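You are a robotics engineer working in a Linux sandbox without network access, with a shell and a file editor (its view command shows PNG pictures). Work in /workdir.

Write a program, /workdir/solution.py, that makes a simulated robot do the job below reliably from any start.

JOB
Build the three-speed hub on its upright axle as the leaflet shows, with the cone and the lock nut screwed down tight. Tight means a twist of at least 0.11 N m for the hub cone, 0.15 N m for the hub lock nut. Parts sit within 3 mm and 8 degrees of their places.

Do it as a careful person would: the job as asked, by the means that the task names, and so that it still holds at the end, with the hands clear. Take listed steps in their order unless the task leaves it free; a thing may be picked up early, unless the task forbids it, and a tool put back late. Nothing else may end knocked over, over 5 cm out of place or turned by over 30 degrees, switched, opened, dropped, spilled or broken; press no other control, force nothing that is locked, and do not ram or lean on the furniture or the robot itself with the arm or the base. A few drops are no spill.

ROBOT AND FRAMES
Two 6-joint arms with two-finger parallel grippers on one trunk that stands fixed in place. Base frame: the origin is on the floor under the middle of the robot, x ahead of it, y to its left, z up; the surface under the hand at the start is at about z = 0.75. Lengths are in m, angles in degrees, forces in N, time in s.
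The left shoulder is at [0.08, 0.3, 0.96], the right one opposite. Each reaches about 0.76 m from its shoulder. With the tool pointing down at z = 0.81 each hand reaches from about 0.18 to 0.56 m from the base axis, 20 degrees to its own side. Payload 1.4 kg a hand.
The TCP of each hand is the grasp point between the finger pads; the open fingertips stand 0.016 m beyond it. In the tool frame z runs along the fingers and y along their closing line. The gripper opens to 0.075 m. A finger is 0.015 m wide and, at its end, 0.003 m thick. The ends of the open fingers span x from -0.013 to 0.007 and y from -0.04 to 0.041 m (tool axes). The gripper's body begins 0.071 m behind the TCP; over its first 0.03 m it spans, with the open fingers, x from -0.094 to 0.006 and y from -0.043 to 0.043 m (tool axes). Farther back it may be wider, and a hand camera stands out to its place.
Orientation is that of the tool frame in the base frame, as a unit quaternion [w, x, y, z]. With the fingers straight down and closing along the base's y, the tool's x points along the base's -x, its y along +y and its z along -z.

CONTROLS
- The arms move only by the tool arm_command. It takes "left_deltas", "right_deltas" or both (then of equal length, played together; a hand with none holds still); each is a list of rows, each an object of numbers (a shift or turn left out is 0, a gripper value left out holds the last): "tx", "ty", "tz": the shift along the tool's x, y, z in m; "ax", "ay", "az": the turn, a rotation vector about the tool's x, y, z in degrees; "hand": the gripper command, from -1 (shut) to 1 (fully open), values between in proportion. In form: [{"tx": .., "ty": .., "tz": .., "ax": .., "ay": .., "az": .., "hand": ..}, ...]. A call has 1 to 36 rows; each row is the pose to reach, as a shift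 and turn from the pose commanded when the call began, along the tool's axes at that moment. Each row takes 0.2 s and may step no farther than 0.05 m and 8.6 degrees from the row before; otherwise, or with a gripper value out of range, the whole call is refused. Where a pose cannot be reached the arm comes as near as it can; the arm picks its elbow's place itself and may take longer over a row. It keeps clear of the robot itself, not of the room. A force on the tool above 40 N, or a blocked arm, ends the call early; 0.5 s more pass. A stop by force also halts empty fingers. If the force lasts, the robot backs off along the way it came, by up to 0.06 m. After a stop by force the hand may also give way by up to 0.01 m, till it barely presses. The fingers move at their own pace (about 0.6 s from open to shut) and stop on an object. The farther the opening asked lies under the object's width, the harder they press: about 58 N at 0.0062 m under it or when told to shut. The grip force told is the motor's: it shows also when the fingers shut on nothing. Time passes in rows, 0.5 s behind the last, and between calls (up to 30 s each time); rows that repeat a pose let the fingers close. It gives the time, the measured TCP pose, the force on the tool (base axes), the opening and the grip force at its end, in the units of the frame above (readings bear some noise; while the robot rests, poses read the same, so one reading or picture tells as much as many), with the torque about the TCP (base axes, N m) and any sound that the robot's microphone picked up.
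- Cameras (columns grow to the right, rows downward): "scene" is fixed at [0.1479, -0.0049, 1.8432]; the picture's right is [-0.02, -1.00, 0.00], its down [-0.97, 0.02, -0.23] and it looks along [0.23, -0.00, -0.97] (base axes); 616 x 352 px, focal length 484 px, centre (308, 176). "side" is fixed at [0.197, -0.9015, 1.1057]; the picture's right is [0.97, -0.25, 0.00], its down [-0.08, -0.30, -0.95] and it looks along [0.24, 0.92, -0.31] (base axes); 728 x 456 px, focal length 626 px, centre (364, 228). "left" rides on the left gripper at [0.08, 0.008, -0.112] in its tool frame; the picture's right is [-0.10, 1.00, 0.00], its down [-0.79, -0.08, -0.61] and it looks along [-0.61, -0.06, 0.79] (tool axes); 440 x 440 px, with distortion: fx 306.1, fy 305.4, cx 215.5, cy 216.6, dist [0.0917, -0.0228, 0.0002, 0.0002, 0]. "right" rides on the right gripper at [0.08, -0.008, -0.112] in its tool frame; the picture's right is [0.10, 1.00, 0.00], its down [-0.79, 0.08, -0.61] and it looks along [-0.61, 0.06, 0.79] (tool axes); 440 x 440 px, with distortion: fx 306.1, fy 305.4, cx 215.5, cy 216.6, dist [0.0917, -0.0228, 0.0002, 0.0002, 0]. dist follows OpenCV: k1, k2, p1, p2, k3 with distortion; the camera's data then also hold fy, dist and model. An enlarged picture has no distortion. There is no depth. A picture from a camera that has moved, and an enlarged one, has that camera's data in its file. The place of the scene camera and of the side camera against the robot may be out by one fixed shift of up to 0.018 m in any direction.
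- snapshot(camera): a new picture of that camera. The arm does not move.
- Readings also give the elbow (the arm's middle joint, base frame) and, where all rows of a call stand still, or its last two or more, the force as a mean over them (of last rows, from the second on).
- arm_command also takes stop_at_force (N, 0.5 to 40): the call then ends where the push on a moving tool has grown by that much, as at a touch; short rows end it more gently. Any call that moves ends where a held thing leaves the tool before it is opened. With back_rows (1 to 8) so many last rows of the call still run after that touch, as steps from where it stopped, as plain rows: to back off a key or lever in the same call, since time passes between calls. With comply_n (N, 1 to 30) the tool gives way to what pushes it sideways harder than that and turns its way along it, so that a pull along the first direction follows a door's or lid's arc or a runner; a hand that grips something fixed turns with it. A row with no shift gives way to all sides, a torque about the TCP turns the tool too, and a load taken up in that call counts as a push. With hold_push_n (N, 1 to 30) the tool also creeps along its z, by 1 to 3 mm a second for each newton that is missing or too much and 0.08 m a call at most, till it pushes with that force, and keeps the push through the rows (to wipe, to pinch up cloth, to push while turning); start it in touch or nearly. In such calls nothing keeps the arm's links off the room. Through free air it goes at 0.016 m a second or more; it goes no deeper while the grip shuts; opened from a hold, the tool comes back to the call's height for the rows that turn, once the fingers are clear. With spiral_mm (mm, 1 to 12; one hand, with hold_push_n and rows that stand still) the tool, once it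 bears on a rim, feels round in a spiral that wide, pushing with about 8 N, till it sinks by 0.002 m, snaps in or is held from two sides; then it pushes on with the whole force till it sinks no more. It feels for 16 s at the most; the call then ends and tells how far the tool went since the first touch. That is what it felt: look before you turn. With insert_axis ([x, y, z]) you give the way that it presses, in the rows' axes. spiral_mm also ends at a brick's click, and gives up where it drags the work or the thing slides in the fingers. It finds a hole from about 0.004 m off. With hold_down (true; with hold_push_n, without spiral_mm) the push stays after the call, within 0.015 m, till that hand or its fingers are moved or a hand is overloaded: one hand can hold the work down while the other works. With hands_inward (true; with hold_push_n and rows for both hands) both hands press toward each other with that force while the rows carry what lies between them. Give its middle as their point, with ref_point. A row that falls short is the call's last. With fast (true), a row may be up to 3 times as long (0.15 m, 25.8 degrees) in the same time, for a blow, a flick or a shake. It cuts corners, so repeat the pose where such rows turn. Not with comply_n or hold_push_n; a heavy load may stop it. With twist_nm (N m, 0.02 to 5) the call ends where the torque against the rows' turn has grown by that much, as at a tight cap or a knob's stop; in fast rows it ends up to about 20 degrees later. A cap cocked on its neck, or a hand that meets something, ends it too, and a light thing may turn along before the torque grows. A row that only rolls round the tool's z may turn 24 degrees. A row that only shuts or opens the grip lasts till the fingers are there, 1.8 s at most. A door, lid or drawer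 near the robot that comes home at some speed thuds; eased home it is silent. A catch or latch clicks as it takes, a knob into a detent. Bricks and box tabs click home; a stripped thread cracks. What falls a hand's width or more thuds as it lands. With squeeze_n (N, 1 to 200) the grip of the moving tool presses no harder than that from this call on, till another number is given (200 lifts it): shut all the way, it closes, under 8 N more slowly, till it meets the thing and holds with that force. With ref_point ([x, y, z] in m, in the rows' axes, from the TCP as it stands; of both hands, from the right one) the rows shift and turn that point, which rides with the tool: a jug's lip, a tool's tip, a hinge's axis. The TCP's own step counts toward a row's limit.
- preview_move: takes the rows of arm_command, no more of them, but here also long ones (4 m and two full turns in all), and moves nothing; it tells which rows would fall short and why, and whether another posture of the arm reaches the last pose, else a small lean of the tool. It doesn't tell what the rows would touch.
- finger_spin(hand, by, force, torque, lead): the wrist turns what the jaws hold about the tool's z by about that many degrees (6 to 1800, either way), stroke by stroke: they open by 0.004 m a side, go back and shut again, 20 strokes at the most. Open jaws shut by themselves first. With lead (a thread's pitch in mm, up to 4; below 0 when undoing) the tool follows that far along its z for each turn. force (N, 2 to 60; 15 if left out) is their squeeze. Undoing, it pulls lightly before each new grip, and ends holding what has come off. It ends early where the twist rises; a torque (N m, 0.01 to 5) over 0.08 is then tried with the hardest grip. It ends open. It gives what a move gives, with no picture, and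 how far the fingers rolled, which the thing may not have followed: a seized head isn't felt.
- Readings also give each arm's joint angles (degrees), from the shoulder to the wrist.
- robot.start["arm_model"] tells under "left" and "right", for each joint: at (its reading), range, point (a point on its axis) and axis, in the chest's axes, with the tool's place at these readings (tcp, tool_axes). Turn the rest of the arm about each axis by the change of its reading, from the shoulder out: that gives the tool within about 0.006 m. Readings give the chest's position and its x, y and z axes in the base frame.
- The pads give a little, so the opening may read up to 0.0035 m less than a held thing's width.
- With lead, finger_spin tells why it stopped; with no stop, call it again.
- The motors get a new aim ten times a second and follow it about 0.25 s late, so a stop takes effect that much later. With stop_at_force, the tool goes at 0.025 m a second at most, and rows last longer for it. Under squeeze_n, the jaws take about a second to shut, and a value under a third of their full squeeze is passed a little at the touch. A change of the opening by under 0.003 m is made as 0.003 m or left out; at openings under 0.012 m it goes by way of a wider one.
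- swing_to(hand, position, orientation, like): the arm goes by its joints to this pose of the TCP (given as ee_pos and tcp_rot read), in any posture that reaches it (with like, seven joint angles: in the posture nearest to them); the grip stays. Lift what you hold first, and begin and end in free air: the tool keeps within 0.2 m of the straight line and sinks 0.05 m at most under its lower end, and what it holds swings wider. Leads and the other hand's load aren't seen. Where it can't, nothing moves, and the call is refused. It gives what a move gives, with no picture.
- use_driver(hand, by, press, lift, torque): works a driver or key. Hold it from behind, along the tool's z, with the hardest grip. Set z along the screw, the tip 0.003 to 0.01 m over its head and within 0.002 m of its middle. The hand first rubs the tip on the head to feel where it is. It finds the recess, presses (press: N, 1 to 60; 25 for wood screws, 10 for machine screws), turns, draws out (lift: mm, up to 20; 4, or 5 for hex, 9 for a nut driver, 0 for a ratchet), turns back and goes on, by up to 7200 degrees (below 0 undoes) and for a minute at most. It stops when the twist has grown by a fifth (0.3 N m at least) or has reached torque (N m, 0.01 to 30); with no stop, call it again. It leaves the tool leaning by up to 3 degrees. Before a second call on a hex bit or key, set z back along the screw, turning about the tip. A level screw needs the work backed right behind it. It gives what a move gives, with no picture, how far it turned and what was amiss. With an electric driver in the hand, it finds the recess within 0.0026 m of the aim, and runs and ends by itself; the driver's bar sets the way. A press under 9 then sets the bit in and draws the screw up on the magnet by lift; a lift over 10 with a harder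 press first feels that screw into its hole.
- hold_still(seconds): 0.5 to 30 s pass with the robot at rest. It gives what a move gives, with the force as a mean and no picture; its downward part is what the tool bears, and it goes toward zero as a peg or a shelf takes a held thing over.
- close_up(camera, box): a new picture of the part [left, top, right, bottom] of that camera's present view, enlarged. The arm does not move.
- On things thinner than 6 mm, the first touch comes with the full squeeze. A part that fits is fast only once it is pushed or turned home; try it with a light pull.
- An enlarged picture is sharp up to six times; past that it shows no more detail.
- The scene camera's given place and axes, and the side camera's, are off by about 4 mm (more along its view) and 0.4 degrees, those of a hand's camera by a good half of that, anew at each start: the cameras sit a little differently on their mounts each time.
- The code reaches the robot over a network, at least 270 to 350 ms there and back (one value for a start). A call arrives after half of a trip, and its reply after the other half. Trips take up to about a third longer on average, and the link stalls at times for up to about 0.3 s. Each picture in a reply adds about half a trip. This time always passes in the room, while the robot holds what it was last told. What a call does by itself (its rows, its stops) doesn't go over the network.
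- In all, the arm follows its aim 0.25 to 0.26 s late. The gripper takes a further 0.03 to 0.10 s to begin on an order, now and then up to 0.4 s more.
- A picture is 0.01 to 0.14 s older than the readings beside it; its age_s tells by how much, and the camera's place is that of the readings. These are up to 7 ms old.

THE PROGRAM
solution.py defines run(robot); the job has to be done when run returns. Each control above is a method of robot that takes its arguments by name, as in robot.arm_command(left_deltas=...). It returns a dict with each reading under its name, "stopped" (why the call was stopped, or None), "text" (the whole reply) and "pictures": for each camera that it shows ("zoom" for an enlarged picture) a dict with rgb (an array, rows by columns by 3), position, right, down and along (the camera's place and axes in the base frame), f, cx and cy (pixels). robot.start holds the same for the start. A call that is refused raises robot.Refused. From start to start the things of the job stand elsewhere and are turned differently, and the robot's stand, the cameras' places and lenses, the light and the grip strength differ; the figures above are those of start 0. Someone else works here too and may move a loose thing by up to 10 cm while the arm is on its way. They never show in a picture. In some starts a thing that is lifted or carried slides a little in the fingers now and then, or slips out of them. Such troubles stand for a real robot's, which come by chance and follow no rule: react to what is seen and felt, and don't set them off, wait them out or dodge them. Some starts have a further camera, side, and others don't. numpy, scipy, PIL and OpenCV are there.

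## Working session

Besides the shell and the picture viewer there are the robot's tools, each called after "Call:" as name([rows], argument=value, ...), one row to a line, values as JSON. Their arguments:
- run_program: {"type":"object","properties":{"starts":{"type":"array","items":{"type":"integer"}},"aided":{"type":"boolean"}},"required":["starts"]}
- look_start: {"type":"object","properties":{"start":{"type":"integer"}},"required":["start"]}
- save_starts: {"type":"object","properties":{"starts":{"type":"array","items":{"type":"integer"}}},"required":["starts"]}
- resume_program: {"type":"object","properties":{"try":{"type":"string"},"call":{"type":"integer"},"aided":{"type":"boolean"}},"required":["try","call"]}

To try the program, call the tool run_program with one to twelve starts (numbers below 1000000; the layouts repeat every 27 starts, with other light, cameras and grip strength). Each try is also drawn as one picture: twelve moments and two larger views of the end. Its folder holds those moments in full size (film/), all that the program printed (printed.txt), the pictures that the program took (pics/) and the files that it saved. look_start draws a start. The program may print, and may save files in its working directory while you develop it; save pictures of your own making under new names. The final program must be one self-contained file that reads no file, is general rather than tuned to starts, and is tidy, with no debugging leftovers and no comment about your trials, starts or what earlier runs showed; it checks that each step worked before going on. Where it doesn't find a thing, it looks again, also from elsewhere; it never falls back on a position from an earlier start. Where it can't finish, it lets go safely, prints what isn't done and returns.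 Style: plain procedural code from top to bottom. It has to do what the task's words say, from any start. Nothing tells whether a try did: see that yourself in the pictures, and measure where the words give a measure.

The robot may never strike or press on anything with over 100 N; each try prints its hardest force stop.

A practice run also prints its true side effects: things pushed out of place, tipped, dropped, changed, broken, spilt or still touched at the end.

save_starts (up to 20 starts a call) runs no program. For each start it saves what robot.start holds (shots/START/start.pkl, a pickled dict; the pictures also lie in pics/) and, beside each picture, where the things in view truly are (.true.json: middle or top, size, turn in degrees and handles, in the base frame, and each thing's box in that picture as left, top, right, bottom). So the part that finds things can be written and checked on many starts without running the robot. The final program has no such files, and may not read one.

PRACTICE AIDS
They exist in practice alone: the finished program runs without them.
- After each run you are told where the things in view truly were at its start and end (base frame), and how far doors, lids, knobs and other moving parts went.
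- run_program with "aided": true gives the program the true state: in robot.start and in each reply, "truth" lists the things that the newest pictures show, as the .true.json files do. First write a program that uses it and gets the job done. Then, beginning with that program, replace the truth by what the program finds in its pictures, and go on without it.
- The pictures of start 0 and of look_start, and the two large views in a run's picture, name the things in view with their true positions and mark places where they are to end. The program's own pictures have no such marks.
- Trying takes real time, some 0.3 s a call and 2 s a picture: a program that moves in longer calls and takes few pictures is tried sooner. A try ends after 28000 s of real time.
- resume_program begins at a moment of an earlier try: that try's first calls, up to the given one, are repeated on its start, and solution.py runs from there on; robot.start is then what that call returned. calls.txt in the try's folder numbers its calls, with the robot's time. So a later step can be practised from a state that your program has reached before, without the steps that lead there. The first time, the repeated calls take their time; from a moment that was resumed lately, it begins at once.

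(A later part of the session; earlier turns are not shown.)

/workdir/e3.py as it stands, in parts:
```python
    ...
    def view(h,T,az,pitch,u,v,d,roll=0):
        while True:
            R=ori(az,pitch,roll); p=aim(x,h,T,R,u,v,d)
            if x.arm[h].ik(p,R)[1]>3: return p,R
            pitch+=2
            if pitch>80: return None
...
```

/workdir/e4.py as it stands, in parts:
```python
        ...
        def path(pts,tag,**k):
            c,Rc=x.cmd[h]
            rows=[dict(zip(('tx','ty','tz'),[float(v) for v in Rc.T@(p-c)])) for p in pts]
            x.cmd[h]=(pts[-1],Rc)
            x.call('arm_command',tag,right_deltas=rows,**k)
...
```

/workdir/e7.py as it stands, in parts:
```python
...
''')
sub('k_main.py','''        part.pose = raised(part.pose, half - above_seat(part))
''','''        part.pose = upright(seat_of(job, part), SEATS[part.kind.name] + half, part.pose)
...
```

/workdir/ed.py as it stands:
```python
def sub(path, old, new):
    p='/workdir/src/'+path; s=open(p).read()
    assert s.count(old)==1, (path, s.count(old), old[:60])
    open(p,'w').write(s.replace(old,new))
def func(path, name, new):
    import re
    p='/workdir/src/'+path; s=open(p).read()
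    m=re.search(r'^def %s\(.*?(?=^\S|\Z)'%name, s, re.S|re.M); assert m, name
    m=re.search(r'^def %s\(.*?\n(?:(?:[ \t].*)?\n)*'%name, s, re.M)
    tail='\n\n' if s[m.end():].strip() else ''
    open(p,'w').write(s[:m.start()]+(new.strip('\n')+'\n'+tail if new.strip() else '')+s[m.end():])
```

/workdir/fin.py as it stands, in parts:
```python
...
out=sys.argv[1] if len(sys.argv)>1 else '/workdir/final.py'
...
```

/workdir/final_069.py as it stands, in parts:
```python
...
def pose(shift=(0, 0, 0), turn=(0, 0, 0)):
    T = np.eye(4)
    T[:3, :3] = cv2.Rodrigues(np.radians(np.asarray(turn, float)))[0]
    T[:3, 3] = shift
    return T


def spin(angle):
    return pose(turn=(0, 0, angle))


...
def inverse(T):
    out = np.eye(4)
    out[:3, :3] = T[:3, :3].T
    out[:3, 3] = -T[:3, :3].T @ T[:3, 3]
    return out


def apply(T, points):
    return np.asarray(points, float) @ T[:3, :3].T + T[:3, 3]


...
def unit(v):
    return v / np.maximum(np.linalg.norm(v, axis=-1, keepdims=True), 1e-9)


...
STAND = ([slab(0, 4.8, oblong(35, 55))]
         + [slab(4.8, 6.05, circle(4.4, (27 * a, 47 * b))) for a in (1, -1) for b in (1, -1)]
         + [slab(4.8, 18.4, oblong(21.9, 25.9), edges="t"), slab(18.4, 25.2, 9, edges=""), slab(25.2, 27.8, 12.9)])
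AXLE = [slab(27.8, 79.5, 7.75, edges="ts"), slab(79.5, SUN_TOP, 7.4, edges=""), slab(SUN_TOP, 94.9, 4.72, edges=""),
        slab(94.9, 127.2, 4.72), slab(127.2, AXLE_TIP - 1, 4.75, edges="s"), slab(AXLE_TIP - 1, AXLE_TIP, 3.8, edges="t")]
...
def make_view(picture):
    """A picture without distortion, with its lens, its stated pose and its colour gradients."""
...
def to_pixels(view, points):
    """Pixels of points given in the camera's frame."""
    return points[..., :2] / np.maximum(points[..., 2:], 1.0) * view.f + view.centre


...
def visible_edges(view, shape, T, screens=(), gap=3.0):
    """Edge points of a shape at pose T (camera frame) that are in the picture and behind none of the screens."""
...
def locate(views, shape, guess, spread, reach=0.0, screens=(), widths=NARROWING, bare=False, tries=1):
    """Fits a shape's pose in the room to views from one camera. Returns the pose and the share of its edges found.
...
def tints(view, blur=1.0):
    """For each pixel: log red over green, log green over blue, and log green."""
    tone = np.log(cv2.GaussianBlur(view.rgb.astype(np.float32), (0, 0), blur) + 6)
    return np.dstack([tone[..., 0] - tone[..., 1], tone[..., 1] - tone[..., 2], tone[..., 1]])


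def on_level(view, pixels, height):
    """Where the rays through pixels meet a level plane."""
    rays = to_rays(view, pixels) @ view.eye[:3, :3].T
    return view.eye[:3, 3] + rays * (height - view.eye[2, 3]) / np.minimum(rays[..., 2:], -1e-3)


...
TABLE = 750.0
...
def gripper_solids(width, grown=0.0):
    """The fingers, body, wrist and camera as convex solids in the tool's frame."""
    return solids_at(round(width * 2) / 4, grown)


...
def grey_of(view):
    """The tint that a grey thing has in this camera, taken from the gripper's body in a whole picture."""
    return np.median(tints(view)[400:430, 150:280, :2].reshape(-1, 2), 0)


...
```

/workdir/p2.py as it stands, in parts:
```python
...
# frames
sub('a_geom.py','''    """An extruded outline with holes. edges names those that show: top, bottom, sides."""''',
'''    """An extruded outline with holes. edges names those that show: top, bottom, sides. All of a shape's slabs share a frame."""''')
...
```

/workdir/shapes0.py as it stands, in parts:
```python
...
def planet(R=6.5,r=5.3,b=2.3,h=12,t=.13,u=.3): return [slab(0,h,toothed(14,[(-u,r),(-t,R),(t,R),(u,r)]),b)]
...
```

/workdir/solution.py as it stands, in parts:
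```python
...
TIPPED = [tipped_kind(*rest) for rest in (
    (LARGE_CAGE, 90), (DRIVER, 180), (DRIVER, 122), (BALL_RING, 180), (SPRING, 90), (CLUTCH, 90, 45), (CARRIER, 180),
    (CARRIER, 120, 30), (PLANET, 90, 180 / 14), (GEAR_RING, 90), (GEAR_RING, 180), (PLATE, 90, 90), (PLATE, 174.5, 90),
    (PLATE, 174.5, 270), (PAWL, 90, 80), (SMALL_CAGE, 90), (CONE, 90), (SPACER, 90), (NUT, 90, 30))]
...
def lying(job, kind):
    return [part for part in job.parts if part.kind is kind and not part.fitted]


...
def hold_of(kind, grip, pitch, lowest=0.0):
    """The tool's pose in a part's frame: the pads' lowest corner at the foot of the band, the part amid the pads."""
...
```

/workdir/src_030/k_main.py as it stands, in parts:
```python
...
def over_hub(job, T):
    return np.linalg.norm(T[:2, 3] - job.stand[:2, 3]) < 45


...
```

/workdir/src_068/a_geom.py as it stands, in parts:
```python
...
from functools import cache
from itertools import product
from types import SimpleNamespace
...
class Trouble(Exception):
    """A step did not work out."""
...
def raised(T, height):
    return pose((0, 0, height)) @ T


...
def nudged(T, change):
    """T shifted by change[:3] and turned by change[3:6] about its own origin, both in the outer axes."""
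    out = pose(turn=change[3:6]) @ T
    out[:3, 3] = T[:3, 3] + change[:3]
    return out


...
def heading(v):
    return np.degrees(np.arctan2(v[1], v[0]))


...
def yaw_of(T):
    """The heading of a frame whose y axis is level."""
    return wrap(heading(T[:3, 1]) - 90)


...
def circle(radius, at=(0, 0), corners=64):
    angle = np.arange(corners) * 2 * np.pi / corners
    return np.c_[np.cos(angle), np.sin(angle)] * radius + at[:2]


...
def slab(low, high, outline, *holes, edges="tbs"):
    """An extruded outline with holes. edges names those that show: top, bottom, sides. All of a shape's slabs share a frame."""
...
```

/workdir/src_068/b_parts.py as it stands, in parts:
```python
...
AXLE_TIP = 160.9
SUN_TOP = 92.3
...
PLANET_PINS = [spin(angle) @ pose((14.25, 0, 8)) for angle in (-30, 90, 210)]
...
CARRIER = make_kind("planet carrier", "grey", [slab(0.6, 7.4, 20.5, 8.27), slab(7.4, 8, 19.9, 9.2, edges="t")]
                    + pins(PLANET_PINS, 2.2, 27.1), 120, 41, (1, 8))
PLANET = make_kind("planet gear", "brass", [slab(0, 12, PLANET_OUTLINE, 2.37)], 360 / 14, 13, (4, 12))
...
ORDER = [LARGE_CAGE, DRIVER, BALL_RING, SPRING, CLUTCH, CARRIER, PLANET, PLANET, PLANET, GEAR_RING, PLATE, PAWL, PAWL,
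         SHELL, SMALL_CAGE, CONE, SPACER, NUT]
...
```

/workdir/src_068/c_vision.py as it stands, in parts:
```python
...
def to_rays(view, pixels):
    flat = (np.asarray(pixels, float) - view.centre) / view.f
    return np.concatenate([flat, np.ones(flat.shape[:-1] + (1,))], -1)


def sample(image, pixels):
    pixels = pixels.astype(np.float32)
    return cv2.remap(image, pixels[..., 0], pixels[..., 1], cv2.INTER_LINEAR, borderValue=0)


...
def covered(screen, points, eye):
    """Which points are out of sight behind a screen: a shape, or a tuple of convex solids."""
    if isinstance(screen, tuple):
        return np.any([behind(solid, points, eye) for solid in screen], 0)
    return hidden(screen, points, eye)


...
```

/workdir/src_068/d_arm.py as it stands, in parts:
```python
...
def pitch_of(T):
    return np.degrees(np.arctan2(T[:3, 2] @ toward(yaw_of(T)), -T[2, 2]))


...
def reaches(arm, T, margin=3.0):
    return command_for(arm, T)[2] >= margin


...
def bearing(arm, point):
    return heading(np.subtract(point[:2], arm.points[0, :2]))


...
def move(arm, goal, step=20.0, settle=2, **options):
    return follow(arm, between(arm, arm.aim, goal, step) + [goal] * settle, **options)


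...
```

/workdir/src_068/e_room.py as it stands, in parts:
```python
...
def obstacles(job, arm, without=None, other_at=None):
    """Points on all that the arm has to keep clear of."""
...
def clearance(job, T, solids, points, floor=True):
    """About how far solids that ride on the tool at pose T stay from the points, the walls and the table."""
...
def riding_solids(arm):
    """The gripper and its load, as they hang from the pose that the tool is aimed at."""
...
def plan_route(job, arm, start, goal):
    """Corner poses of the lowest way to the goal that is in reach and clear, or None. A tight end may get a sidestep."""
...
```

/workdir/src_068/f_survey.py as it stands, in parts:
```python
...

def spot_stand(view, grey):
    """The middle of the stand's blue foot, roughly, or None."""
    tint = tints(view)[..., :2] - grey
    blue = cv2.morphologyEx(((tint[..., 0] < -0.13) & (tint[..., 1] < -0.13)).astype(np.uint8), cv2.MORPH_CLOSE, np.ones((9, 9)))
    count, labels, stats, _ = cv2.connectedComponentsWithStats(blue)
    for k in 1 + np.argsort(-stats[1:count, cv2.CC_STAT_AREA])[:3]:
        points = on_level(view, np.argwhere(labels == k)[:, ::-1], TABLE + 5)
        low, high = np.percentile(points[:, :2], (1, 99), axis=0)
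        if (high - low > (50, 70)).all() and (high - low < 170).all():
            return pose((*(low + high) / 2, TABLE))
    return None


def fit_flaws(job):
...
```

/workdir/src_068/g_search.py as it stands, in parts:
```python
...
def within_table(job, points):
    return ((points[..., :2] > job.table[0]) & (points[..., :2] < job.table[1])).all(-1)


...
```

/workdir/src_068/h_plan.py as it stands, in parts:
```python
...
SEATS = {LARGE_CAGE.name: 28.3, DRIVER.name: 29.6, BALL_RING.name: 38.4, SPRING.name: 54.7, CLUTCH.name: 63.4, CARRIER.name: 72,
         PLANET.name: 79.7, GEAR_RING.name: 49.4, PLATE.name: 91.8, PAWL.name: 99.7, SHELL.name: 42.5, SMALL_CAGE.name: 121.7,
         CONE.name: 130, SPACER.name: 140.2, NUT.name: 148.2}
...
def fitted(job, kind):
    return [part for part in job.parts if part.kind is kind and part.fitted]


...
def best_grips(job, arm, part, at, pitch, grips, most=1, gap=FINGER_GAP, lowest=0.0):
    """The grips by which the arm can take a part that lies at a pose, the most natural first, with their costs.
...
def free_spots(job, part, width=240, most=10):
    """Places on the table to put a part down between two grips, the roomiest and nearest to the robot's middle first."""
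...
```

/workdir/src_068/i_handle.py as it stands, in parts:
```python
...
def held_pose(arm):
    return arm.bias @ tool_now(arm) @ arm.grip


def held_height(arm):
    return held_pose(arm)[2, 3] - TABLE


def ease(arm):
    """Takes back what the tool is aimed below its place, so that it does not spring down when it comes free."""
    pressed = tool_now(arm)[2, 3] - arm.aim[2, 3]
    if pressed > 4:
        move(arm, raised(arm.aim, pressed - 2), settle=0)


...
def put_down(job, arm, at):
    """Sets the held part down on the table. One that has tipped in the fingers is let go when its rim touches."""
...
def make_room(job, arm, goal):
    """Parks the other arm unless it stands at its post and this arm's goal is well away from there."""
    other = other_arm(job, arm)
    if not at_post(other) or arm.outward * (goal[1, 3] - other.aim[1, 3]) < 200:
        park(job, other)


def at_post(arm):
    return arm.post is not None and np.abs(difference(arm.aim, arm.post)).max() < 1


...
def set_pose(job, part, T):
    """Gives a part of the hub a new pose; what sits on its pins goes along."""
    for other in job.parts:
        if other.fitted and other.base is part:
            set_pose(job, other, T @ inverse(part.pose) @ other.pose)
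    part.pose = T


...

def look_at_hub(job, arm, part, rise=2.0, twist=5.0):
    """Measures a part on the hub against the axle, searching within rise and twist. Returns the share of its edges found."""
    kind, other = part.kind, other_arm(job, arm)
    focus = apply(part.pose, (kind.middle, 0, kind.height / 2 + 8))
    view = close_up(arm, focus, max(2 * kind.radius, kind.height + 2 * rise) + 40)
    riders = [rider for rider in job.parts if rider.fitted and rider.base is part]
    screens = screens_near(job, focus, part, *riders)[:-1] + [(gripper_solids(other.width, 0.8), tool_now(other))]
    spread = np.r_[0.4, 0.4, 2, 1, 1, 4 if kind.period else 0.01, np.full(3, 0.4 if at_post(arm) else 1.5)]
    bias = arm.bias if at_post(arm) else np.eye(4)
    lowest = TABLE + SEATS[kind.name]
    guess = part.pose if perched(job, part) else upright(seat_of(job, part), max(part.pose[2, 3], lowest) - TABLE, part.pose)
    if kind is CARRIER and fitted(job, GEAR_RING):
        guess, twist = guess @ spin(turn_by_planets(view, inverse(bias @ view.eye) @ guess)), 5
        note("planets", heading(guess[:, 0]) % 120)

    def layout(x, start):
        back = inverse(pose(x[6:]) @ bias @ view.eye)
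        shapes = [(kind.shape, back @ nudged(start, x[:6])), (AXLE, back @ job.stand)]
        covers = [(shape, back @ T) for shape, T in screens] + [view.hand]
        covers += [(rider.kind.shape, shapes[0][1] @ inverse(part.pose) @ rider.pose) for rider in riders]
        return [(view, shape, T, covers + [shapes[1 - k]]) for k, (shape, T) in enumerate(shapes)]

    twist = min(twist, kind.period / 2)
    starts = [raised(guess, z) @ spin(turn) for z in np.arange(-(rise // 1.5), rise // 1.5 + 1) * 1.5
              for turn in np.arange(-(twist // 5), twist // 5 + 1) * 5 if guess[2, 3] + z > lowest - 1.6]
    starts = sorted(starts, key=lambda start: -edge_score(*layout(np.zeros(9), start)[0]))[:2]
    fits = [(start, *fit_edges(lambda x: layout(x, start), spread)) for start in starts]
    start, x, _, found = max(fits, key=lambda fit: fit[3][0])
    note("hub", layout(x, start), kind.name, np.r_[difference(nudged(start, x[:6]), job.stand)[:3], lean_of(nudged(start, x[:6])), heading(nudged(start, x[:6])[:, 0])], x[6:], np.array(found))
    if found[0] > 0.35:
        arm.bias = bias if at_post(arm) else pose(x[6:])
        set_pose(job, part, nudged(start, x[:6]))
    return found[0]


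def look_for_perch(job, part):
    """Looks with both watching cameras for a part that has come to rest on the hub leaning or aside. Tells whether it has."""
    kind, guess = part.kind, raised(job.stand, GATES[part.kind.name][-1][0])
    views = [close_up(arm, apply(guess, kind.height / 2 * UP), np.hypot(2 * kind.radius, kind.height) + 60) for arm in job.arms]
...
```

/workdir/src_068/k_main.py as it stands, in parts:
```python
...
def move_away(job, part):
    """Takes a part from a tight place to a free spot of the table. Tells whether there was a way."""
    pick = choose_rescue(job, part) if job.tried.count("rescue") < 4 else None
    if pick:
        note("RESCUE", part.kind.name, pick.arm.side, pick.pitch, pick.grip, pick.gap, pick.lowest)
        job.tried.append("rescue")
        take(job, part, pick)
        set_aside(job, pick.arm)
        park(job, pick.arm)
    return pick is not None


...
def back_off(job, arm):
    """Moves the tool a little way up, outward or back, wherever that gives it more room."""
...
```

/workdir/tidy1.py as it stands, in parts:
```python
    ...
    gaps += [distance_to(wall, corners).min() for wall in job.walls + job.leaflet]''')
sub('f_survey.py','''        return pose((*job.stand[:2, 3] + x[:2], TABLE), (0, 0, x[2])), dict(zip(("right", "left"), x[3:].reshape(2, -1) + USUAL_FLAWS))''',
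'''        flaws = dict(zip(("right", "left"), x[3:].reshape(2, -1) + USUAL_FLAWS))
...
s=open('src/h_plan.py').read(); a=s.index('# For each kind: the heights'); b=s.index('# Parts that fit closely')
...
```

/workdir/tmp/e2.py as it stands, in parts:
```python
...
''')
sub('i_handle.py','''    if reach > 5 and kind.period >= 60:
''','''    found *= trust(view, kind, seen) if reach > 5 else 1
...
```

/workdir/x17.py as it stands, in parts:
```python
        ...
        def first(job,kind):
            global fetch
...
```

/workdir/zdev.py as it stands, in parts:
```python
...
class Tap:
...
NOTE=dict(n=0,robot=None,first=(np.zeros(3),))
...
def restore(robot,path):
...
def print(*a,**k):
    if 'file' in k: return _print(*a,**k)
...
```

```bash
cd /workdir; cat > tmp/s3.py <<'E'
import sys,json,glob,numpy as np,cv2
sys.path.insert(0,'/workdir')
import final_069 as S
from final_069 import *
def load(p):
    d=json.load(open(p[:-4]+'.json')); d['rgb']=cv2.imread(p)[...,::-1].copy(); v=make_view(d); v.eye=v.stated
    m=np.eye(4); m[:3,:3]=np.c_[unit(np.array([-0.10,1,0])),unit(np.array([-.79,-.08,-.61])),unit(np.array([-.61,-.06,.79]))]; m[:3,3]=(80,8,-112); m[:3,:3]=Rotation.from_matrix(m[:3,:3]).as_matrix()
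    v.hand=(gripper_solids(75,0.8),inverse(m)); return v
def overlay(view,shape,T):
    im=(255*(view.rgb/255.)**0.8).astype(np.uint8); p,d=visible_edges(view,shape,inverse(view.eye)@T,[view.hand])
    for u in to_pixels(view,apply(inverse(view.eye)@T,p)).round().astype(int): im[u[1],u[0]]=(255,0,255)
    return im[...,::-1]
P='runs/069_start524/pics/'; g=grey_of(load(P+'000_left.png')); out=[]
def spot(view,grey):
    tint = tints(view)[..., :2] - grey
    blue = cv2.morphologyEx(((tint[..., 0] < -0.1) & (tint[..., 1] < -0.1)).astype(np.uint8), cv2.MORPH_CLOSE, np.ones((9, 9)))
    count, labels, stats, _ = cv2.connectedComponentsWithStats(blue)
    for k in 1 + np.argsort(-stats[1:count, cv2.CC_STAT_AREA])[:3]:
        points = on_level(view, np.argwhere(labels == k)[:, ::-1], TABLE + 5)
        low, high = np.percentile(points[:, :2], (1, 99), axis=0); print(high-low,(high+low)/2)
        if (high - low > (35, 50)).all() and (high - low < 170).all():
            return pose((*(low + high) / 2, TABLE))
for n in (51,56,62,68,73):
    v=load(P+f'{n:03d}_left.png'); guess=spot(v,g); spread=(25,25,25,3,3,3)
    fits=[locate([v],STAND+AXLE,guess@spin(t),spread,25,widths=(6,3,1.5,1)) for t in (-3,0,3)]
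    r,f=max(fits,key=lambda q:q[1]); print(n,r[:3,3].round(1),f); out.append(overlay(v,STAND+AXLE,r))
z=load(P+'075_zoom.png'); fine,f=locate([z],STAND+AXLE,r,spread,widths=(1.5,.7,.4)); print(f); out.append(overlay(z,STAND+AXLE,fine))
cv2.imwrite('tmp/m4.png',np.vstack([np.hstack([o[:300] for o in out[:3]]),np.hstack([o[:300] if k<2 else cv2.resize(o,(440,300)) for k,o in enumerate(out[3:])])]))
E
python3 tmp/s3.py
```

```text
[51.20428531 95.82979266] [489.6882463    5.85512027]
51 [502.4   1.4 746.3] 0.680481375444242
[59.0509628  97.84553109] [496.93049299   0.67950713]
56 [500.5   1.5 753.3] 0.6780597937937917
[52.43311399 93.87106379] [486.03542754   8.13300749]
62 [498.9   2.8 745.5] 0.6672504357920458
[51.22176346 95.0124358 ] [487.90728171   2.12692823]
68 [496.6   1.8 750.4] 0.7002489175003627
[60.51652418 98.92275981] [493.42473603   5.81785448]
73 [501.3   1.8 748.3] 0.6600279413391726
0.0
```

View /workdir/tmp/m4.png

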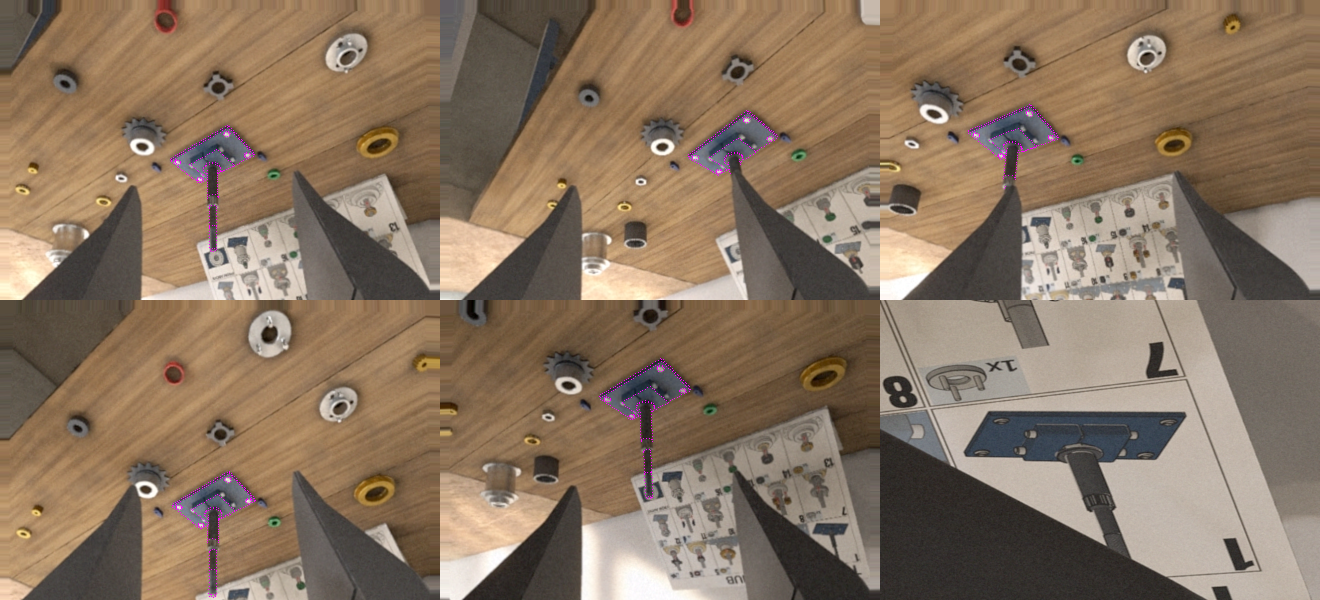

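```bash
cd /workdir; cat > tmp/e.py <<'E'
from ed import *
func('f_survey.py','spot_stand','''def spot_stand(view, grey):
    """The middle of the stand's blue foot, roughly, or None. Its drawings on the leaflet seem to lie out of reach."""
    blueness = (grey - tints(view)[..., :2]).min(2)
    for least in (0.13, 0.08):
        blue = cv2.morphologyEx((blueness > least).astype(np.uint8), cv2.MORPH_CLOSE, np.ones((9, 9)))
        count, labels, stats, _ = cv2.connectedComponentsWithStats(blue)
        for k in 1 + np.argsort(-stats[1:count, cv2.CC_STAT_AREA])[:3]:
            points = on_level(view, np.argwhere(labels == k)[:, ::-1], TABLE + 5)
            low, high = np.percentile(points[:, :2], (1, 99), axis=0)
            if (high - low > (40, 60)).all() and (high - low < 170).all() and low[0] < 620:
                return pose((*(low + high) / 2, TABLE))
    return None
''')
sub('i_handle.py','''def look_at_hub(job, arm, part, rise=2.0, twist=5.0):''','''def turn_by_gaps(view, T, taken):
    """How far the carrier has turned from pose T (camera frame), told by which of its pins show brass. 0 unless that is clear."""
    brass = np.clip((tints(view)[..., 1] - view.arm.grey[1] - 0.65) * 10, -1, 1).astype(np.float32)
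    shaft = np.c_[np.zeros((10, 2)), np.linspace(1, 11, 10)]
    body = np.array([(*corner, z) for corner in circle(5.5, corners=8) for z in (2, 6, 10)])
    pins = [(any(pin is seat for seat in taken), pin) for pin in PLANET_PINS]
    turns, scores = np.arange(-180, 180, 5), []
    for turn in turns:
        turned, score = T @ spin(turn), 0
        planets = [(PLANET.shape, turned @ pin) for filled, pin in pins if filled]
        for filled, pin in pins:
            points = apply(turned @ pin, body if filled else shaft)
            for screen, S in [(AXLE, raised_along(T, -SEATS[CARRIER.name])), view.hand] + planets * (not filled):
                points = points[~covered(screen, apply(inverse(S), points), inverse(S)[:3, 3])]
            score += sample(brass, to_pixels(view, points)[None]).sum() / (len(body) if filled else -len(shaft)) if len(points) else 0
        scores.append(score)
    scores = np.array(scores)
    note("gaps", turns[scores.argmax()], scores.max(), scores[np.abs(turns) <= 10].max())
    return turns[scores.argmax()] * (scores.max() > scores[np.abs(turns) <= 10].max() + 0.5)


def look_at_hub(job, arm, part, rise=2.0, twist=5.0):'''.replace('raised_along(T, -SEATS[CARRIER.name])','T @ pose((0, 0, -SEATS[CARRIER.name]))'))
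E
PYTHONPATH=. python3 tmp/e.py; python3 fin.py tmp/f.py
cat > tmp/s4.py <<'E'
import sys,json,glob,time,re,numpy as np,cv2
src='\n\n'.join(open(f).read() for f in sorted(glob.glob('/workdir/src/*.py'))); exec(src)
LASTN=[]
def note(*a): LASTN[:]=a
def load(p):
    d=json.load(open(p[:-4]+'.json')); d['rgb']=cv2.imread(p)[...,::-1].copy(); v=make_view(d); v.eye=v.stated; v.hand=(gripper_solids(75,0.8),pose((0,0,-3000))); return v
P='runs/069_start515/pics/'; stand=pose((395,45,750)); out=[]
grey={s:grey_of(load(P+f'000_{s}.png')) for s in('left','right')}
rim=[slab(0.6,7.4,20.5,8.27),slab(7.4,8,19.9,9.2,edges='t')]
for n,side,k in [(590,'right',1),(592,'left',1),(606,'right',1),(614,'right',1),(665,'right',2),(667,'left',2),(675,'right',2),(680,'right',2),(688,'right',2),(696,'right',2),(704,'right',2),(712,'right',2),(757,'right',2),(759,'left',2),(836,'right',2),(885,'right',2)]:
    f=sorted(glob.glob(P+'*_zoom.png'),key=lambda f:abs(int(f.split('/')[-1][:3])-n))[0]; v=load(f); v.arm=SimpleNamespace(grey=grey[side])
    T0=raised(stand,SEATS[CARRIER.name]); focus=apply(T0,(0,0,CARRIER.height/2+8))
    want=unit(focus-v.eye[:3,3]); have=unit(v.eye[:3,:3]@to_rays(v,np.array(v.rgb.shape[1::-1])/2))
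    v.eye=nudged(v.eye,np.r_[0,0,0,np.degrees(np.cross(have,want))])
    shape=sorted([dict(s,low=s['low']+SEATS[CARRIER.name],high=s['high']+SEATS[CARRIER.name]) for s in rim]+AXLE,key=lambda s:s['low'])
    fit,found=locate([v],shape,stand,(6,6,6,2,2,.01),10,bare=True,widths=(2,1,.5,.25),tries=3)
    T=inverse(v.eye)@fit@pose((0,0,SEATS[CARRIER.name])); t0=time.time()
    turn_by_gaps(v,T,PLANET_PINS[:k]); best=LASTN[1]; res=[]
    for e in (0,15,30,60,120,-120):
        r=turn_by_gaps(v,T@spin(best+e),PLANET_PINS[:k]); res.append((int(r),round(float(LASTN[3]),1)))
    print(f[-12:],round(found,2),best,res,round((time.time()-t0)/7,2))
    im=v.rgb.copy(); m=tints(v)[...,1]-grey[side][1]>0.65; im[m]=im[m]//2+(0,90,0)
    for i,pin in enumerate(PLANET_PINS):
        for u in to_pixels(v,apply(T@spin(best)@pin,[(0,0,z) for z in range(0,20)])).astype(int): cv2.circle(im,tuple(u.tolist()),2,(255,0,255) if i<k else (0,255,255),-1)
    out.append(cv2.resize(im[...,::-1],(300,300)))
cv2.imwrite('tmp/m5.png',np.vstack([np.hstack(out[i:i+4]) for i in range(0,16,4)]))
E
python3 tmp/s4.py
```

```text
unused global turn_by_gaps
2695 lines; longest 134 False
590_zoom.png 0.62 160 [(0, 2.0), (0, 1.9), (0, 1.9), (0, 1.9), (-120, 0.9), (120, 1.1)] 0.12
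592_zoom.png 0.65 -160 [(0, 2.6), (0, 2.4), (-30, 1.2), (-60, 1.3), (-120, -0.2), (120, -1.0)] 0.11
606_zoom.png 0.61 -170 [(0, 2.6), (0, 2.1), (-30, 1.9), (-60, 1.4), (-120, -0.3), (120, 0.1)] 0.1
614_zoom.png 0.63 85 [(0, 2.4), (0, 2.3), (0, 2.3), (-60, 1.0), (-120, -0.3), (120, -0.5)] 0.1
665_zoom.png 0.64 90 [(0, 1.9), (-15, 1.4), (-30, 0.7), (-60, -0.2), (-120, -0.0), (120, -1.8)] 0.1
667_zoom.png 0.64 80 [(0, 2.4), (0, 2.3), (-30, 1.2), (-60, -0.0), (-120, -0.5), (120, -0.4)] 0.1
675_zoom.png 0.63 90 [(0, 2.0), (-15, 1.4), (-30, 0.7), (-60, -0.2), (-120, -0.0), (120, -1.8)] 0.12
680_zoom.png 0.63 100 [(0, 1.9), (0, 1.7), (-30, 1.0), (-60, 0.2), (-120, -0.1), (120, -1.9)] 0.12
688_zoom.png 0.58 -35 [(0, 1.8), (0, 1.7), (0, 1.6), (-60, -0.2), (-120, -0.8), (120, -1.2)] 0.13
696_zoom.png 0.64 -35 [(0, 1.8), (0, 1.8), (0, 1.4), (-60, 0.5), (-120, -1.8), (120, -0.2)] 0.12
704_zoom.png 0.63 5 [(0, 1.7), (0, 1.6), (-30, 0.9), (-60, 0.3), (-120, -1.5), (120, 0.3)] 0.13
712_zoom.png 0.6 10 [(0, 2.1), (0, 2.0), (-30, 1.5), (-60, -0.3), (-120, -1.0), (120, 0.9)] 0.13
757_zoom.png 0.6 5 [(0, 2.3), (0, 2.3), (-30, 1.6), (-60, 0.5), (-120, -1.2), (120, -0.1)] 0.11
759_zoom.png 0.71 20 [(0, 2.2), (-15, 1.4), (-30, 0.9), (-60, -0.6), (-120, 0.0), (120, -1.7)] 0.13
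841_zoom.png 0.6 40 [(0, 1.9), (0, 1.6), (-45, 0.9), (-60, -0.6), (-135, 0.3), (120, -1.3)] 0.13
885_zoom.png 0.61 -50 [(0, 2.0), (0, 1.8), (-30, 1.0), (-60, -0.2), (-120, -1.8), (120, 0.2)] 0.13
```

View /workdir/tmp/m5.png

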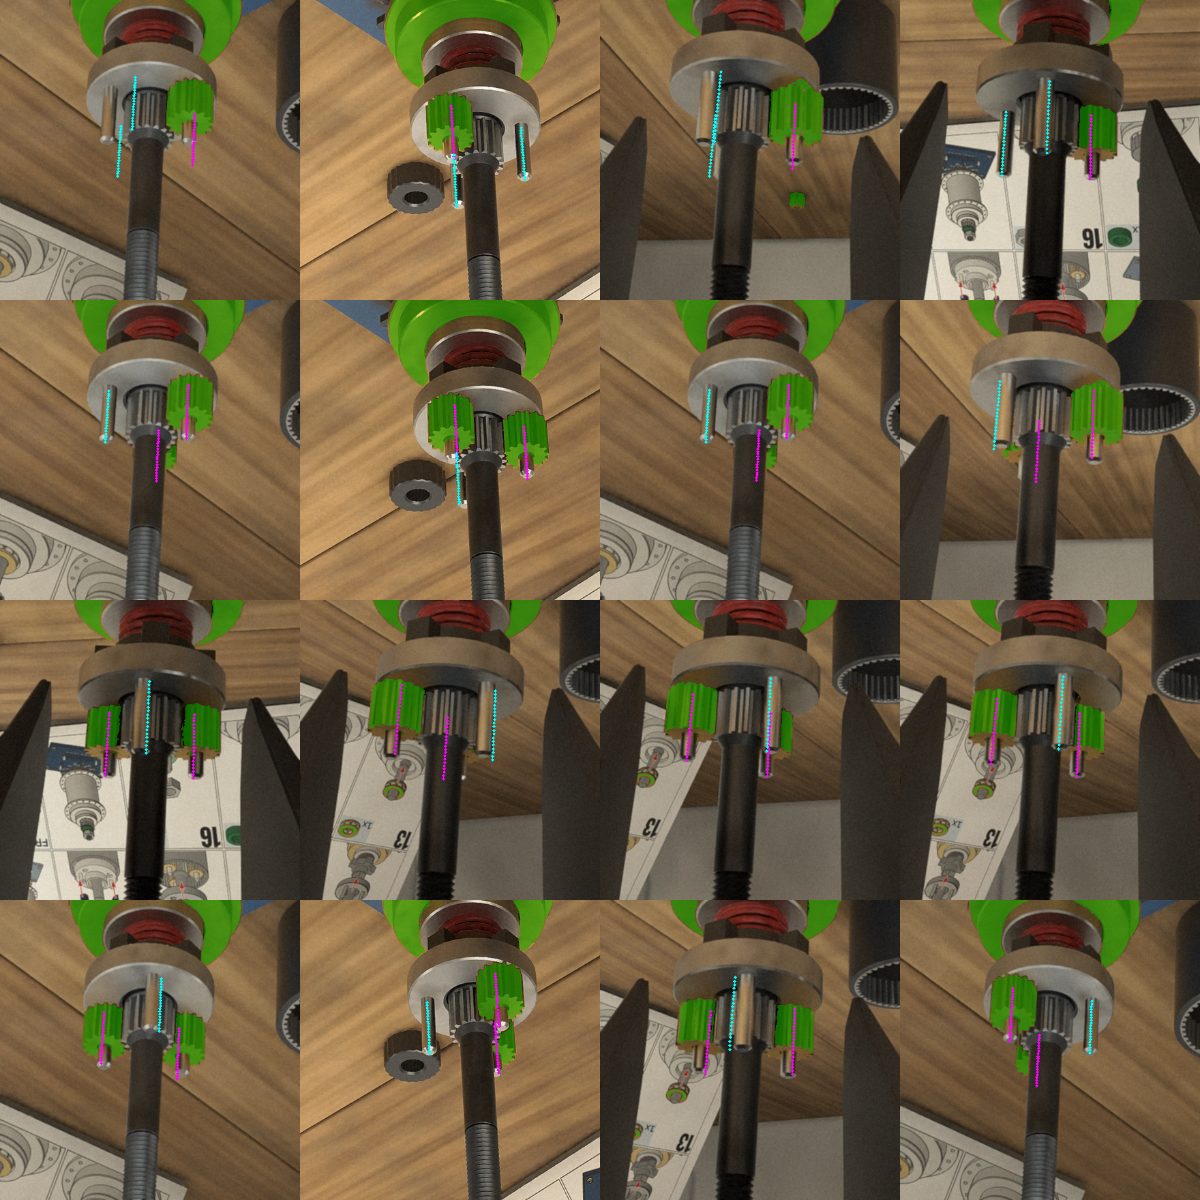

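```bash
cd /workdir; grep -n "^SUN_TOP\|SUN_TOP.*=\|^PLANET_OUTLINE\|^SEATS" -A1 src/*.py | cut -c1-200; cat > tmp/e.py <<'E'
from ed import *
func('i_handle.py','turn_by_gaps','''def turn_by_gaps(view, T, taken):
    """How far the carrier has turned from pose T (camera frame), told by which of its pins show brass. 0 unless that is clear."""
    brass = np.clip((tints(view)[..., 1] - view.arm.grey[1] - 0.65) * 10, -1, 1)
    drums = [(np.eye(4), 7.4, SUN_TOP - SEATS[CARRIER.name], 0), (np.eye(4), 4.7, 60, 0)]
    drums += [(pin, 7, 12, 1) if any(pin is seat for seat in taken) else (pin, 2.2, 19, 0) for pin in PLANET_PINS]
    turns, scores = np.arange(-180, 180, 5), []
    for turn in turns:
        turned, expected = T @ spin(turn), np.zeros(brass.shape, np.uint8)
        for place, radius, height, filled in sorted(drums, key=lambda drum: -np.linalg.norm(inverse(turned @ drum[0])[:2, 3])):
            corners = apply(turned @ place, [(*corner, z) for corner in circle(radius, corners=12) for z in (0, height)])
            cv2.fillConvexPoly(expected, cv2.convexHull(to_pixels(view, corners).round().astype(np.int32)), filled)
        scores.append(brass[expected > 0].sum() / (14 * view.f / T[2, 3]) ** 2)
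    scores = np.array(scores)
    note("gaps", turns[scores.argmax()], scores.max(), scores[np.abs(turns) <= 10].max())
    return turns[scores.argmax()] * (scores.max() > scores[np.abs(turns) <= 10].max() + 0.2)
''')
E
PYTHONPATH=. python3 tmp/e.py; sed -i 's/round(float(LASTN\[3\]),1)/round(float(LASTN[3]),2)/; s/(0,15,30,60,120,-120)/(0,20,30,-30,60,120,-120)/' tmp/s4.py; python3 tmp/s4.py
```

```text
src/b_parts.py:4:SUN_TOP = 92.3
src/b_parts.py-5-LEAD = 1.0
--
src/b_parts.py:9:AXLE = [slab(27.8, 79.5, 7.75, edges="ts"), slab(79.5, SUN_TOP, 7.4, edges=""), slab(SUN_TOP, 94.9, 4.72, edges=""),
src/b_parts.py-10-        slab(94.9, 127.2, 4.72), slab(127.2, AXLE_TIP - 1, 4.75, edges="s"), slab(AXLE_TIP - 1, AXLE_TIP, 3.8, edges="t")]
--
src/b_parts.py:72:PLANET_OUTLINE = toothed(14, [(-0.36, 5.83), (-0.14, 7.08), (0.14, 7.08), (0.36, 5.83)])
src/b_parts.py-73-PAWL_OUTLINE = [4.03 * toward(angle)[:2] for angle in np.linspace(80, 280, 25)] + [(14.45, -1.42), (14.45, 1.42)]
--
src/h_plan.py:20:SEATS = {LARGE_CAGE.name: 28.3, DRIVER.name: 29.6, BALL_RING.name: 38.4, SPRING.name: 54.7, CLUTCH.name: 63.4, CARRIER.name: 72,
src/h_plan.py-21-         PLANET.name: 79.7, GEAR_RING.name: 49.4, PLATE.name: 91.8, PAWL.name: 99.7, SHELL.name: 42.5, SMALL_CAGE.name: 121.7,
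590_zoom.png 0.62 -155 [(0, 0.78), (-20, 0.49), (-30, 0.15), (30, 0.35), (-60, -0.97), (-120, -1.25), (120, -0.16)] 0.03
592_zoom.png 0.65 -155 [(0, 0.8), (-20, 0.44), (-30, 0.05), (30, 0.15), (-60, -0.61), (-120, -0.3), (120, -1.19)] 0.03
606_zoom.png 0.61 -150 [(0, 0.8), (0, 0.66), (-30, 0.45), (30, 0.53), (-60, -0.58), (-120, -1.36), (120, -0.08)] 0.03
614_zoom.png 0.63 85 [(0, 0.27), (0, 0.19), (0, 0.11), (0, 0.08), (-60, -0.06), (-120, -1.28), (120, -0.79)] 0.03
665_zoom.png 0.64 85 [(0, 0.76), (-20, 0.41), (-30, -0.12), (30, -0.07), (-60, -1.31), (-120, -0.5), (120, -1.27)] 0.03
667_zoom.png 0.64 85 [(0, 1.55), (-20, 1.29), (-30, 0.7), (30, 0.44), (-60, -0.92), (-120, 0.36), (120, 0.4)] 0.04
675_zoom.png 0.63 85 [(0, 0.78), (-20, 0.42), (-30, -0.09), (30, -0.05), (-60, -1.31), (-120, -0.49), (120, -1.29)] 0.04
680_zoom.png 0.63 90 [(0, 0.65), (0, 0.58), (-30, 0.33), (30, 0.1), (-60, -0.89), (-120, -0.63), (120, -1.41)] 0.04
688_zoom.png 0.58 -30 [(0, 0.41), (0, 0.25), (-30, 0.14), (30, -0.02), (-60, -0.16), (-120, -0.95), (120, -1.1)] 0.04
696_zoom.png 0.64 -30 [(0, 0.5), (0, 0.46), (0, 0.34), (30, 0.09), (-60, -0.77), (-120, -1.33), (120, -0.73)] 0.03
704_zoom.png 0.63 0 [(0, 0.64), (-20, 0.31), (-30, -0.08), (30, 0.42), (-60, -0.7), (-120, -1.29), (120, -0.56)] 0.04
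712_zoom.png 0.6 10 [(0, 0.63), (-20, 0.41), (-30, 0.13), (30, 0.25), (-60, -0.35), (-120, -1.01), (120, -0.54)] 0.04
757_zoom.png 0.6 15 [(0, 1.01), (-20, 0.64), (-30, 0.25), (30, 0.55), (-60, -0.48), (-120, -0.91), (120, -0.7)] 0.04
759_zoom.png 0.71 15 [(0, 0.92), (-20, 0.49), (-30, -0.01), (30, 0.1), (-60, -1.41), (-120, -0.41), (120, -1.09)] 0.03
841_zoom.png 0.6 30 [(0, 0.48), (-20, 0.25), (-30, 0.19), (30, 0.12), (-60, -0.16), (-120, -1.03), (120, -1.16)] 0.04
885_zoom.png 0.61 -50 [(0, 0.85), (-20, 0.44), (-30, -0.05), (30, 0.0), (-60, -1.16), (-120, -1.2), (120, -0.46)] 0.03
```

```bash
cd /workdir; sed -n 152,170p src/g_search.py; cat > tmp/e.py <<'E'
from ed import *
sub('i_handle.py','''        note("planets", heading(guess[:, 0]) % 120)
''','''        note("planets", heading(guess[:, 0]) % 120)
    partly_filled = kind is CARRIER and 0 < len(riders) < 3 and all(rider.done for rider in riders)
    if partly_filled:
        guess = guess @ spin(turn_by_gaps(view, inverse(bias @ view.eye) @ guess, riders))
''')
sub('i_handle.py','''    if found[0] > 0.35:
        arm.bias = bias if at_post(arm) else pose(x[6:])
        set_pose(job, part, nudged(start, x[:6]))
    return found[0]


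def look_for_perch''','''    if found[0] > 0.35:
        arm.bias = bias if at_post(arm) else pose(x[6:])
        set_pose(job, part, nudged(start, x[:6]))
    if partly_filled:
        set_pose(job, part, part.pose @ spin(turn_by_gaps(view, inverse(pose(x[6:]) @ bias @ view.eye) @ part.pose, riders)))
    return found[0]


def look_for_perch''')
sub('i_handle.py','def turn_by_gaps(view, T, taken):','def turn_by_gaps(view, T, planets):')
sub('i_handle.py','any(pin is seat for seat in taken)','any(pin is planet.seat for planet in planets)')
sub('i_handle.py','''    return turns[scores.argmax()] * (scores.max() > scores[np.abs(turns) <= 10].max() + 0.2)''','''    return turns[scores.argmax()] * (scores.max() > max(scores[np.abs(turns) <= 10].max(), 0) + 0.2)''')
func('k_main.py','set_aside','''def resting_places(job, arm):
    """Poses on free spots of the table at which the arm can set the held part down, the handiest first."""
    part, yaw, pitch = arm.held, yaw_of(arm.hold), pitch_of(arm.hold)
    for width, most, turns in ((240, 10, (0,)), (380, 40, (0, 45, -45, 90, -90))):
        for spot, turn in product(free_spots(job, part, width, most), turns):
            at = pose((*spot, TABLE), (0, 0, bearing(arm, spot) + turn - yaw)) @ pose((-part.kind.middle, 0, 0))
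            if best_grips(job, arm, part, at, pitch, [round(yaw) % 360]):
                yield at


def set_aside(job, arm):
    """Lifts the held part clear and sets it down on a free spot of the table or, failing that, where it was taken from."""
    part = arm.held
    rise = AXLE_TIP + 10 if over_hub(job, held_pose(arm)) else 20
    if held_height(arm) < rise:
        ease(arm)
        move(arm, raised(arm.aim, rise - held_height(arm) + 8), step=8)
    for at in chain(islice(resting_places(job, arm), 12), [part.pose] * (part.pose[2, 3] < TABLE + 3)):
        make_room(job, arm, raised(at, 25) @ arm.hold)
        if plan_route(job, arm, arm.aim, raised(at, 25) @ arm.hold):
            return put_down(job, arm, at)
    raise Trouble(f"there is no room to put the {part.kind.name} down")
'''.replace('[part.pose] * (part.pose[2, 3] < TABLE + 3)','[part.pose] if part.pose[2, 3] < TABLE + 3 else []'))
sub('a_geom.py','from itertools import product','from itertools import chain, islice, product')
E
PYTHONPATH=. python3 tmp/e.py; grep -n "part.pose *=\|part.pose,.* = \|held.pose" src/*.py | cut -c1-170
```

```text
LEAFLET = np.r_[box((-3, 250), (-220, 220), (0,)), box((110, 150), (-220, 220), (270,))]


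def within_table(job, points):
    return ((points[..., :2] > job.table[0]) & (points[..., :2] < job.table[1])).all(-1)


def map_room(job, wood, looked):
    """Takes the table's edges from where wood was seen, and the leaflet from the wide patch behind the stand without any."""
    solid = cv2.morphologyEx(wood.astype(np.uint8), cv2.MORPH_OPEN, np.ones((5, 5)))
    xs, ys = CELLS[solid[:, np.abs(CELLS[0, :, 1]) < 330].sum(1) > 12, 0, 0], CELLS[0, solid.sum(0) > 12, 1]
    if len(xs) and len(ys):
        job.table = np.array([(xs.min(), ys.min()), (xs.max(), ys.max())])
        job.walls = walls(max(ys.max(), 400), max(xs.max(), 760))
    offsets = np.stack(np.meshgrid(*[np.arange(-250, 251, CELL)] * 2, indexing="ij"), -1)
    behind_stand, best = (CELLS[..., 0] > job.stand[0, 3] + 70) & (np.abs(CELLS[..., 1] - job.stand[1, 3]) < 250), 1.35
    for yaw in range(-20, 21, 2):
        depth, side = offsets @ toward(yaw)[:2], np.abs(offsets @ toward(yaw + 90)[:2])
        inside = (depth > 0) & (depth < 80) & (side < 210)
src/d_arm.py:127:        part.pose = tool_now(arm) @ arm.grip
src/i_handle.py:25:    part.pose = pose(seen[:3, 3], (0, 0, heading(seen[:, 0])))
src/i_handle.py:148:        part.pose = part.pose @ spin(wrap(turn, kind.period) - turn)
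src/i_handle.py:158:        part.pose = planned
src/i_handle.py:169:def held_pose(arm):
src/i_handle.py:174:    return held_pose(arm)[2, 3] - TABLE
src/i_handle.py:188:    part.pose, arm.held = held_pose(arm), None
src/i_handle.py:198:    line = held_pose(arm)
src/i_handle.py:201:        off = (line - held_pose(arm))[:3, 3]
src/i_handle.py:206:        note("+", np.r_[-(line - held_pose(arm))[:2, 3], held_height(arm), arm.reply[arm.side + "_force"][2]].round(1))
src/i_handle.py:221:    line, wiggles = held_pose(arm), 0
src/i_handle.py:228:            back = np.clip((line - held_pose(arm))[:3, 3], -4, 4) * (1, 1, 0) * (guided > 0)
src/i_handle.py:231:            note("wiggle", wiggles, (held_pose(arm) - line)[:2, 3], held_height(arm), arm.reply[arm.side + "_force"])
src/i_handle.py:246:    part.pose = upright(part.pose, 0, part.pose)
src/i_handle.py:264:    lower(arm, held_pose(arm)[2, 3] - apply(held_pose(arm), arm.held.kind.studs)[:, 2].min() - 6, 5, press=8)
src/i_handle.py:300:    part.pose, arm.held = held_pose(arm), None
src/i_handle.py:358:    part.pose = T
src/i_handle.py:407:        held, seat = held_pose(arm), job.stand if base is None else base.pose @ pose(base.kind.height * UP)
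src/i_handle.py:432:    line = held_pose(arm)
src/i_handle.py:433:    return work_down(arm, max(gate - 5, deepest(job, arm)), 3, 4) and np.hypot(*(held_pose(arm) - line)[:2, 3]) < tolerance + 6
src/i_handle.py:445:    move(arm, nudged(held_pose(arm), np.r_[0, 0, -1.5, -lean]) @ inverse(held_pose(arm)) @ arm.aim, settle=0)
src/i_handle.py:554:        part.pose = nudged(guess, x)
src/k_main.py:10:        part.pose = upright(seat_of(job, part), SEATS[part.kind.name], part.pose)
src/k_main.py:113:        part.pose = upright(seat_of(job, part), SEATS[part.kind.name] + half, part.pose)
src/k_main.py:117:        part.pose = raised(part.pose, 1.5 - above_seat(part))
src/k_main.py:178:    rise = AXLE_TIP + 10 if over_hub(job, held_pose(arm)) else 20
src/k_main.py:233:        part.pose, part.fitted = upright(seat, SEATS[part.kind.name], seat), True
```

```bash
cd /workdir; cat > tmp/e.py <<'E'
from ed import *
func('k_main.py','back_off','''def back_off(job, arm):
    """Moves the tool a little way up, outward or back, wherever that gives it more room. A held part stays over the table."""
    solids, points = riding_solids(arm), obstacles(job, arm)
    for shift in np.array([(0, 0, 30), (0, 50 * arm.outward, 10), (-40, 0, 10)]):
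        start = arm.aim
        if arm.held and shift[:2].any() and not within_table(job, held_pose(arm)[:3, 3] + 2 * shift):
            continue
        gaps = [clearance(job, pose(shift * share) @ start, solids, points) for share in np.linspace(0, 1, 6)]
        if reaches(arm, pose(shift) @ start, 1) and min(gaps) > min(gaps[0], 6) - 1.5:
            move(arm, pose(shift) @ start, step=8, settle=0)
''')
E
PYTHONPATH=. python3 tmp/e.py; python3 fin.py tmp/f.py; grep -n "def restore" -A12 zdev.py
cat > x23.py <<'E'
final_run=run
def run(robot):
    global stroke
    cv2.setNumThreads(1)
    robot=Tap(robot); NOTE['robot']=robot; t0=time.time()
    rng=np.random.default_rng(int(robot.start['pictures']['left']['rgb'].sum())); real=stroke; seen=set()
    def my_stroke(job,way,part,*a,**k):
        r=real(job,way,part,*a,**k); n=len(fitted(job,PLANET))
        if part.kind is CARRIER and n in (1,2) and n not in seen and rng.random()<0.6:
            e=rng.choice([-120,-70,-35,35,70,120]); set_pose(job,part,part.pose@spin(e)); note('CORRUPT',n,e)
        seen.add(n); return r
    stroke=my_stroke
    try:
        del ORDER[9:]; final_run(robot)
    except Exception: print(traceback.format_exc()[-1200:])
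    print('calls',robot.n,'wall',round(time.time()-t0),'in calls',round(robot.wall),'cpu',round(time.process_time()))
E
./mk.sh zdev.py x23.py; ls runs/068_start301/cp*
```

```text
2706 lines; longest 130 False
72:def restore(robot,path):
73-    job,robot.n,robot.start=pickle.load(open(path,'rb'))
74-    for a in job.arms: a.robot=robot; a.hold=getattr(a,'hold',None)
75-    job.fixed_points=apply(job.stand,STAND_POINTS)
76-    for p in job.parts:
77-        p.kind=[k for k in ORDER+TIPPED if k.name==p.kind][0]
78-        if p.seat is not None: p.seat=min(PINNED[p.kind.name][1],key=lambda S:np.abs(S-p.seat).sum())
79-    return job
80-
81-_LOG=[]
82-def LOG():
83-    if not _LOG: _LOG.append(open('log.txt','w'))
84-    return _LOG[0]
runs/068_start301/cp_0.pkl
```

```bash
cd /workdir; cat > tmp/s5.py <<'E'
import sys,json,glob,time
exec(open('/workdir/solution.py').read())
import final_069 as O
def load(p):
    d=json.load(open(p[:-4]+'.json')); d['rgb']=cv2.imread(p)[...,::-1].copy(); v=make_view(d); v.eye=v.stated; return v
for d in sorted(glob.glob('runs/069_*')+glob.glob('runs/061_*')+glob.glob('runs/053_*')):
    row=[]
    for side in('right','left'):
        fs=sorted(glob.glob(d+f'/pics/*_{side}.png'),key=lambda f:int(f.split('/')[-1].split('_')[0]))
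        if len(fs)<4: continue
        g=grey_of(load(fs[0])); v=load(fs[3]); a,b=O.spot_stand(v,g),spot_stand(v,g)
        row.append('same' if a is not None and b is not None and np.allclose(a,b) else (None if a is None else a[:2,3].round(),None if b is None else b[:2,3].round()))
    if row!=['same']*2: print(d,row)
class R:
    start=None;n=0;t=0
    def preview_move(s,**k): return dict(text='all rows are reached',stopped=None)
for d in sorted(glob.glob('runs/068_*'))[:6]:
    r=R(); job=restore(r,d+'/cp_0.pkl'); part=lying(job,PLANET)[0]; part.kind=[k for k in TIPPED if k.proper is PLANET][0]; row=[]
    for arm in job.arms:
        for pitch in (-30,-20,20):
            arm.held=part; arm.hold=hold_of(part.kind,0,pitch); arm.grip=inverse(arm.hold); t=time.time()
            old=sum(bool(best_grips(job,arm,part,pose((*s,TABLE),(0,0,bearing(arm,s)-yaw_of(arm.hold)))@pose((-part.kind.middle,0,0)),pitch,[0])) for s in free_spots(job,part))
            row.append((arm.side[0],pitch,old,len(list(islice(resting_places(job,arm),12))),round(time.time()-t,1))); arm.held=None
    print(d,row)
E
python3 tmp/s5.py
```

```text
(no output)
```

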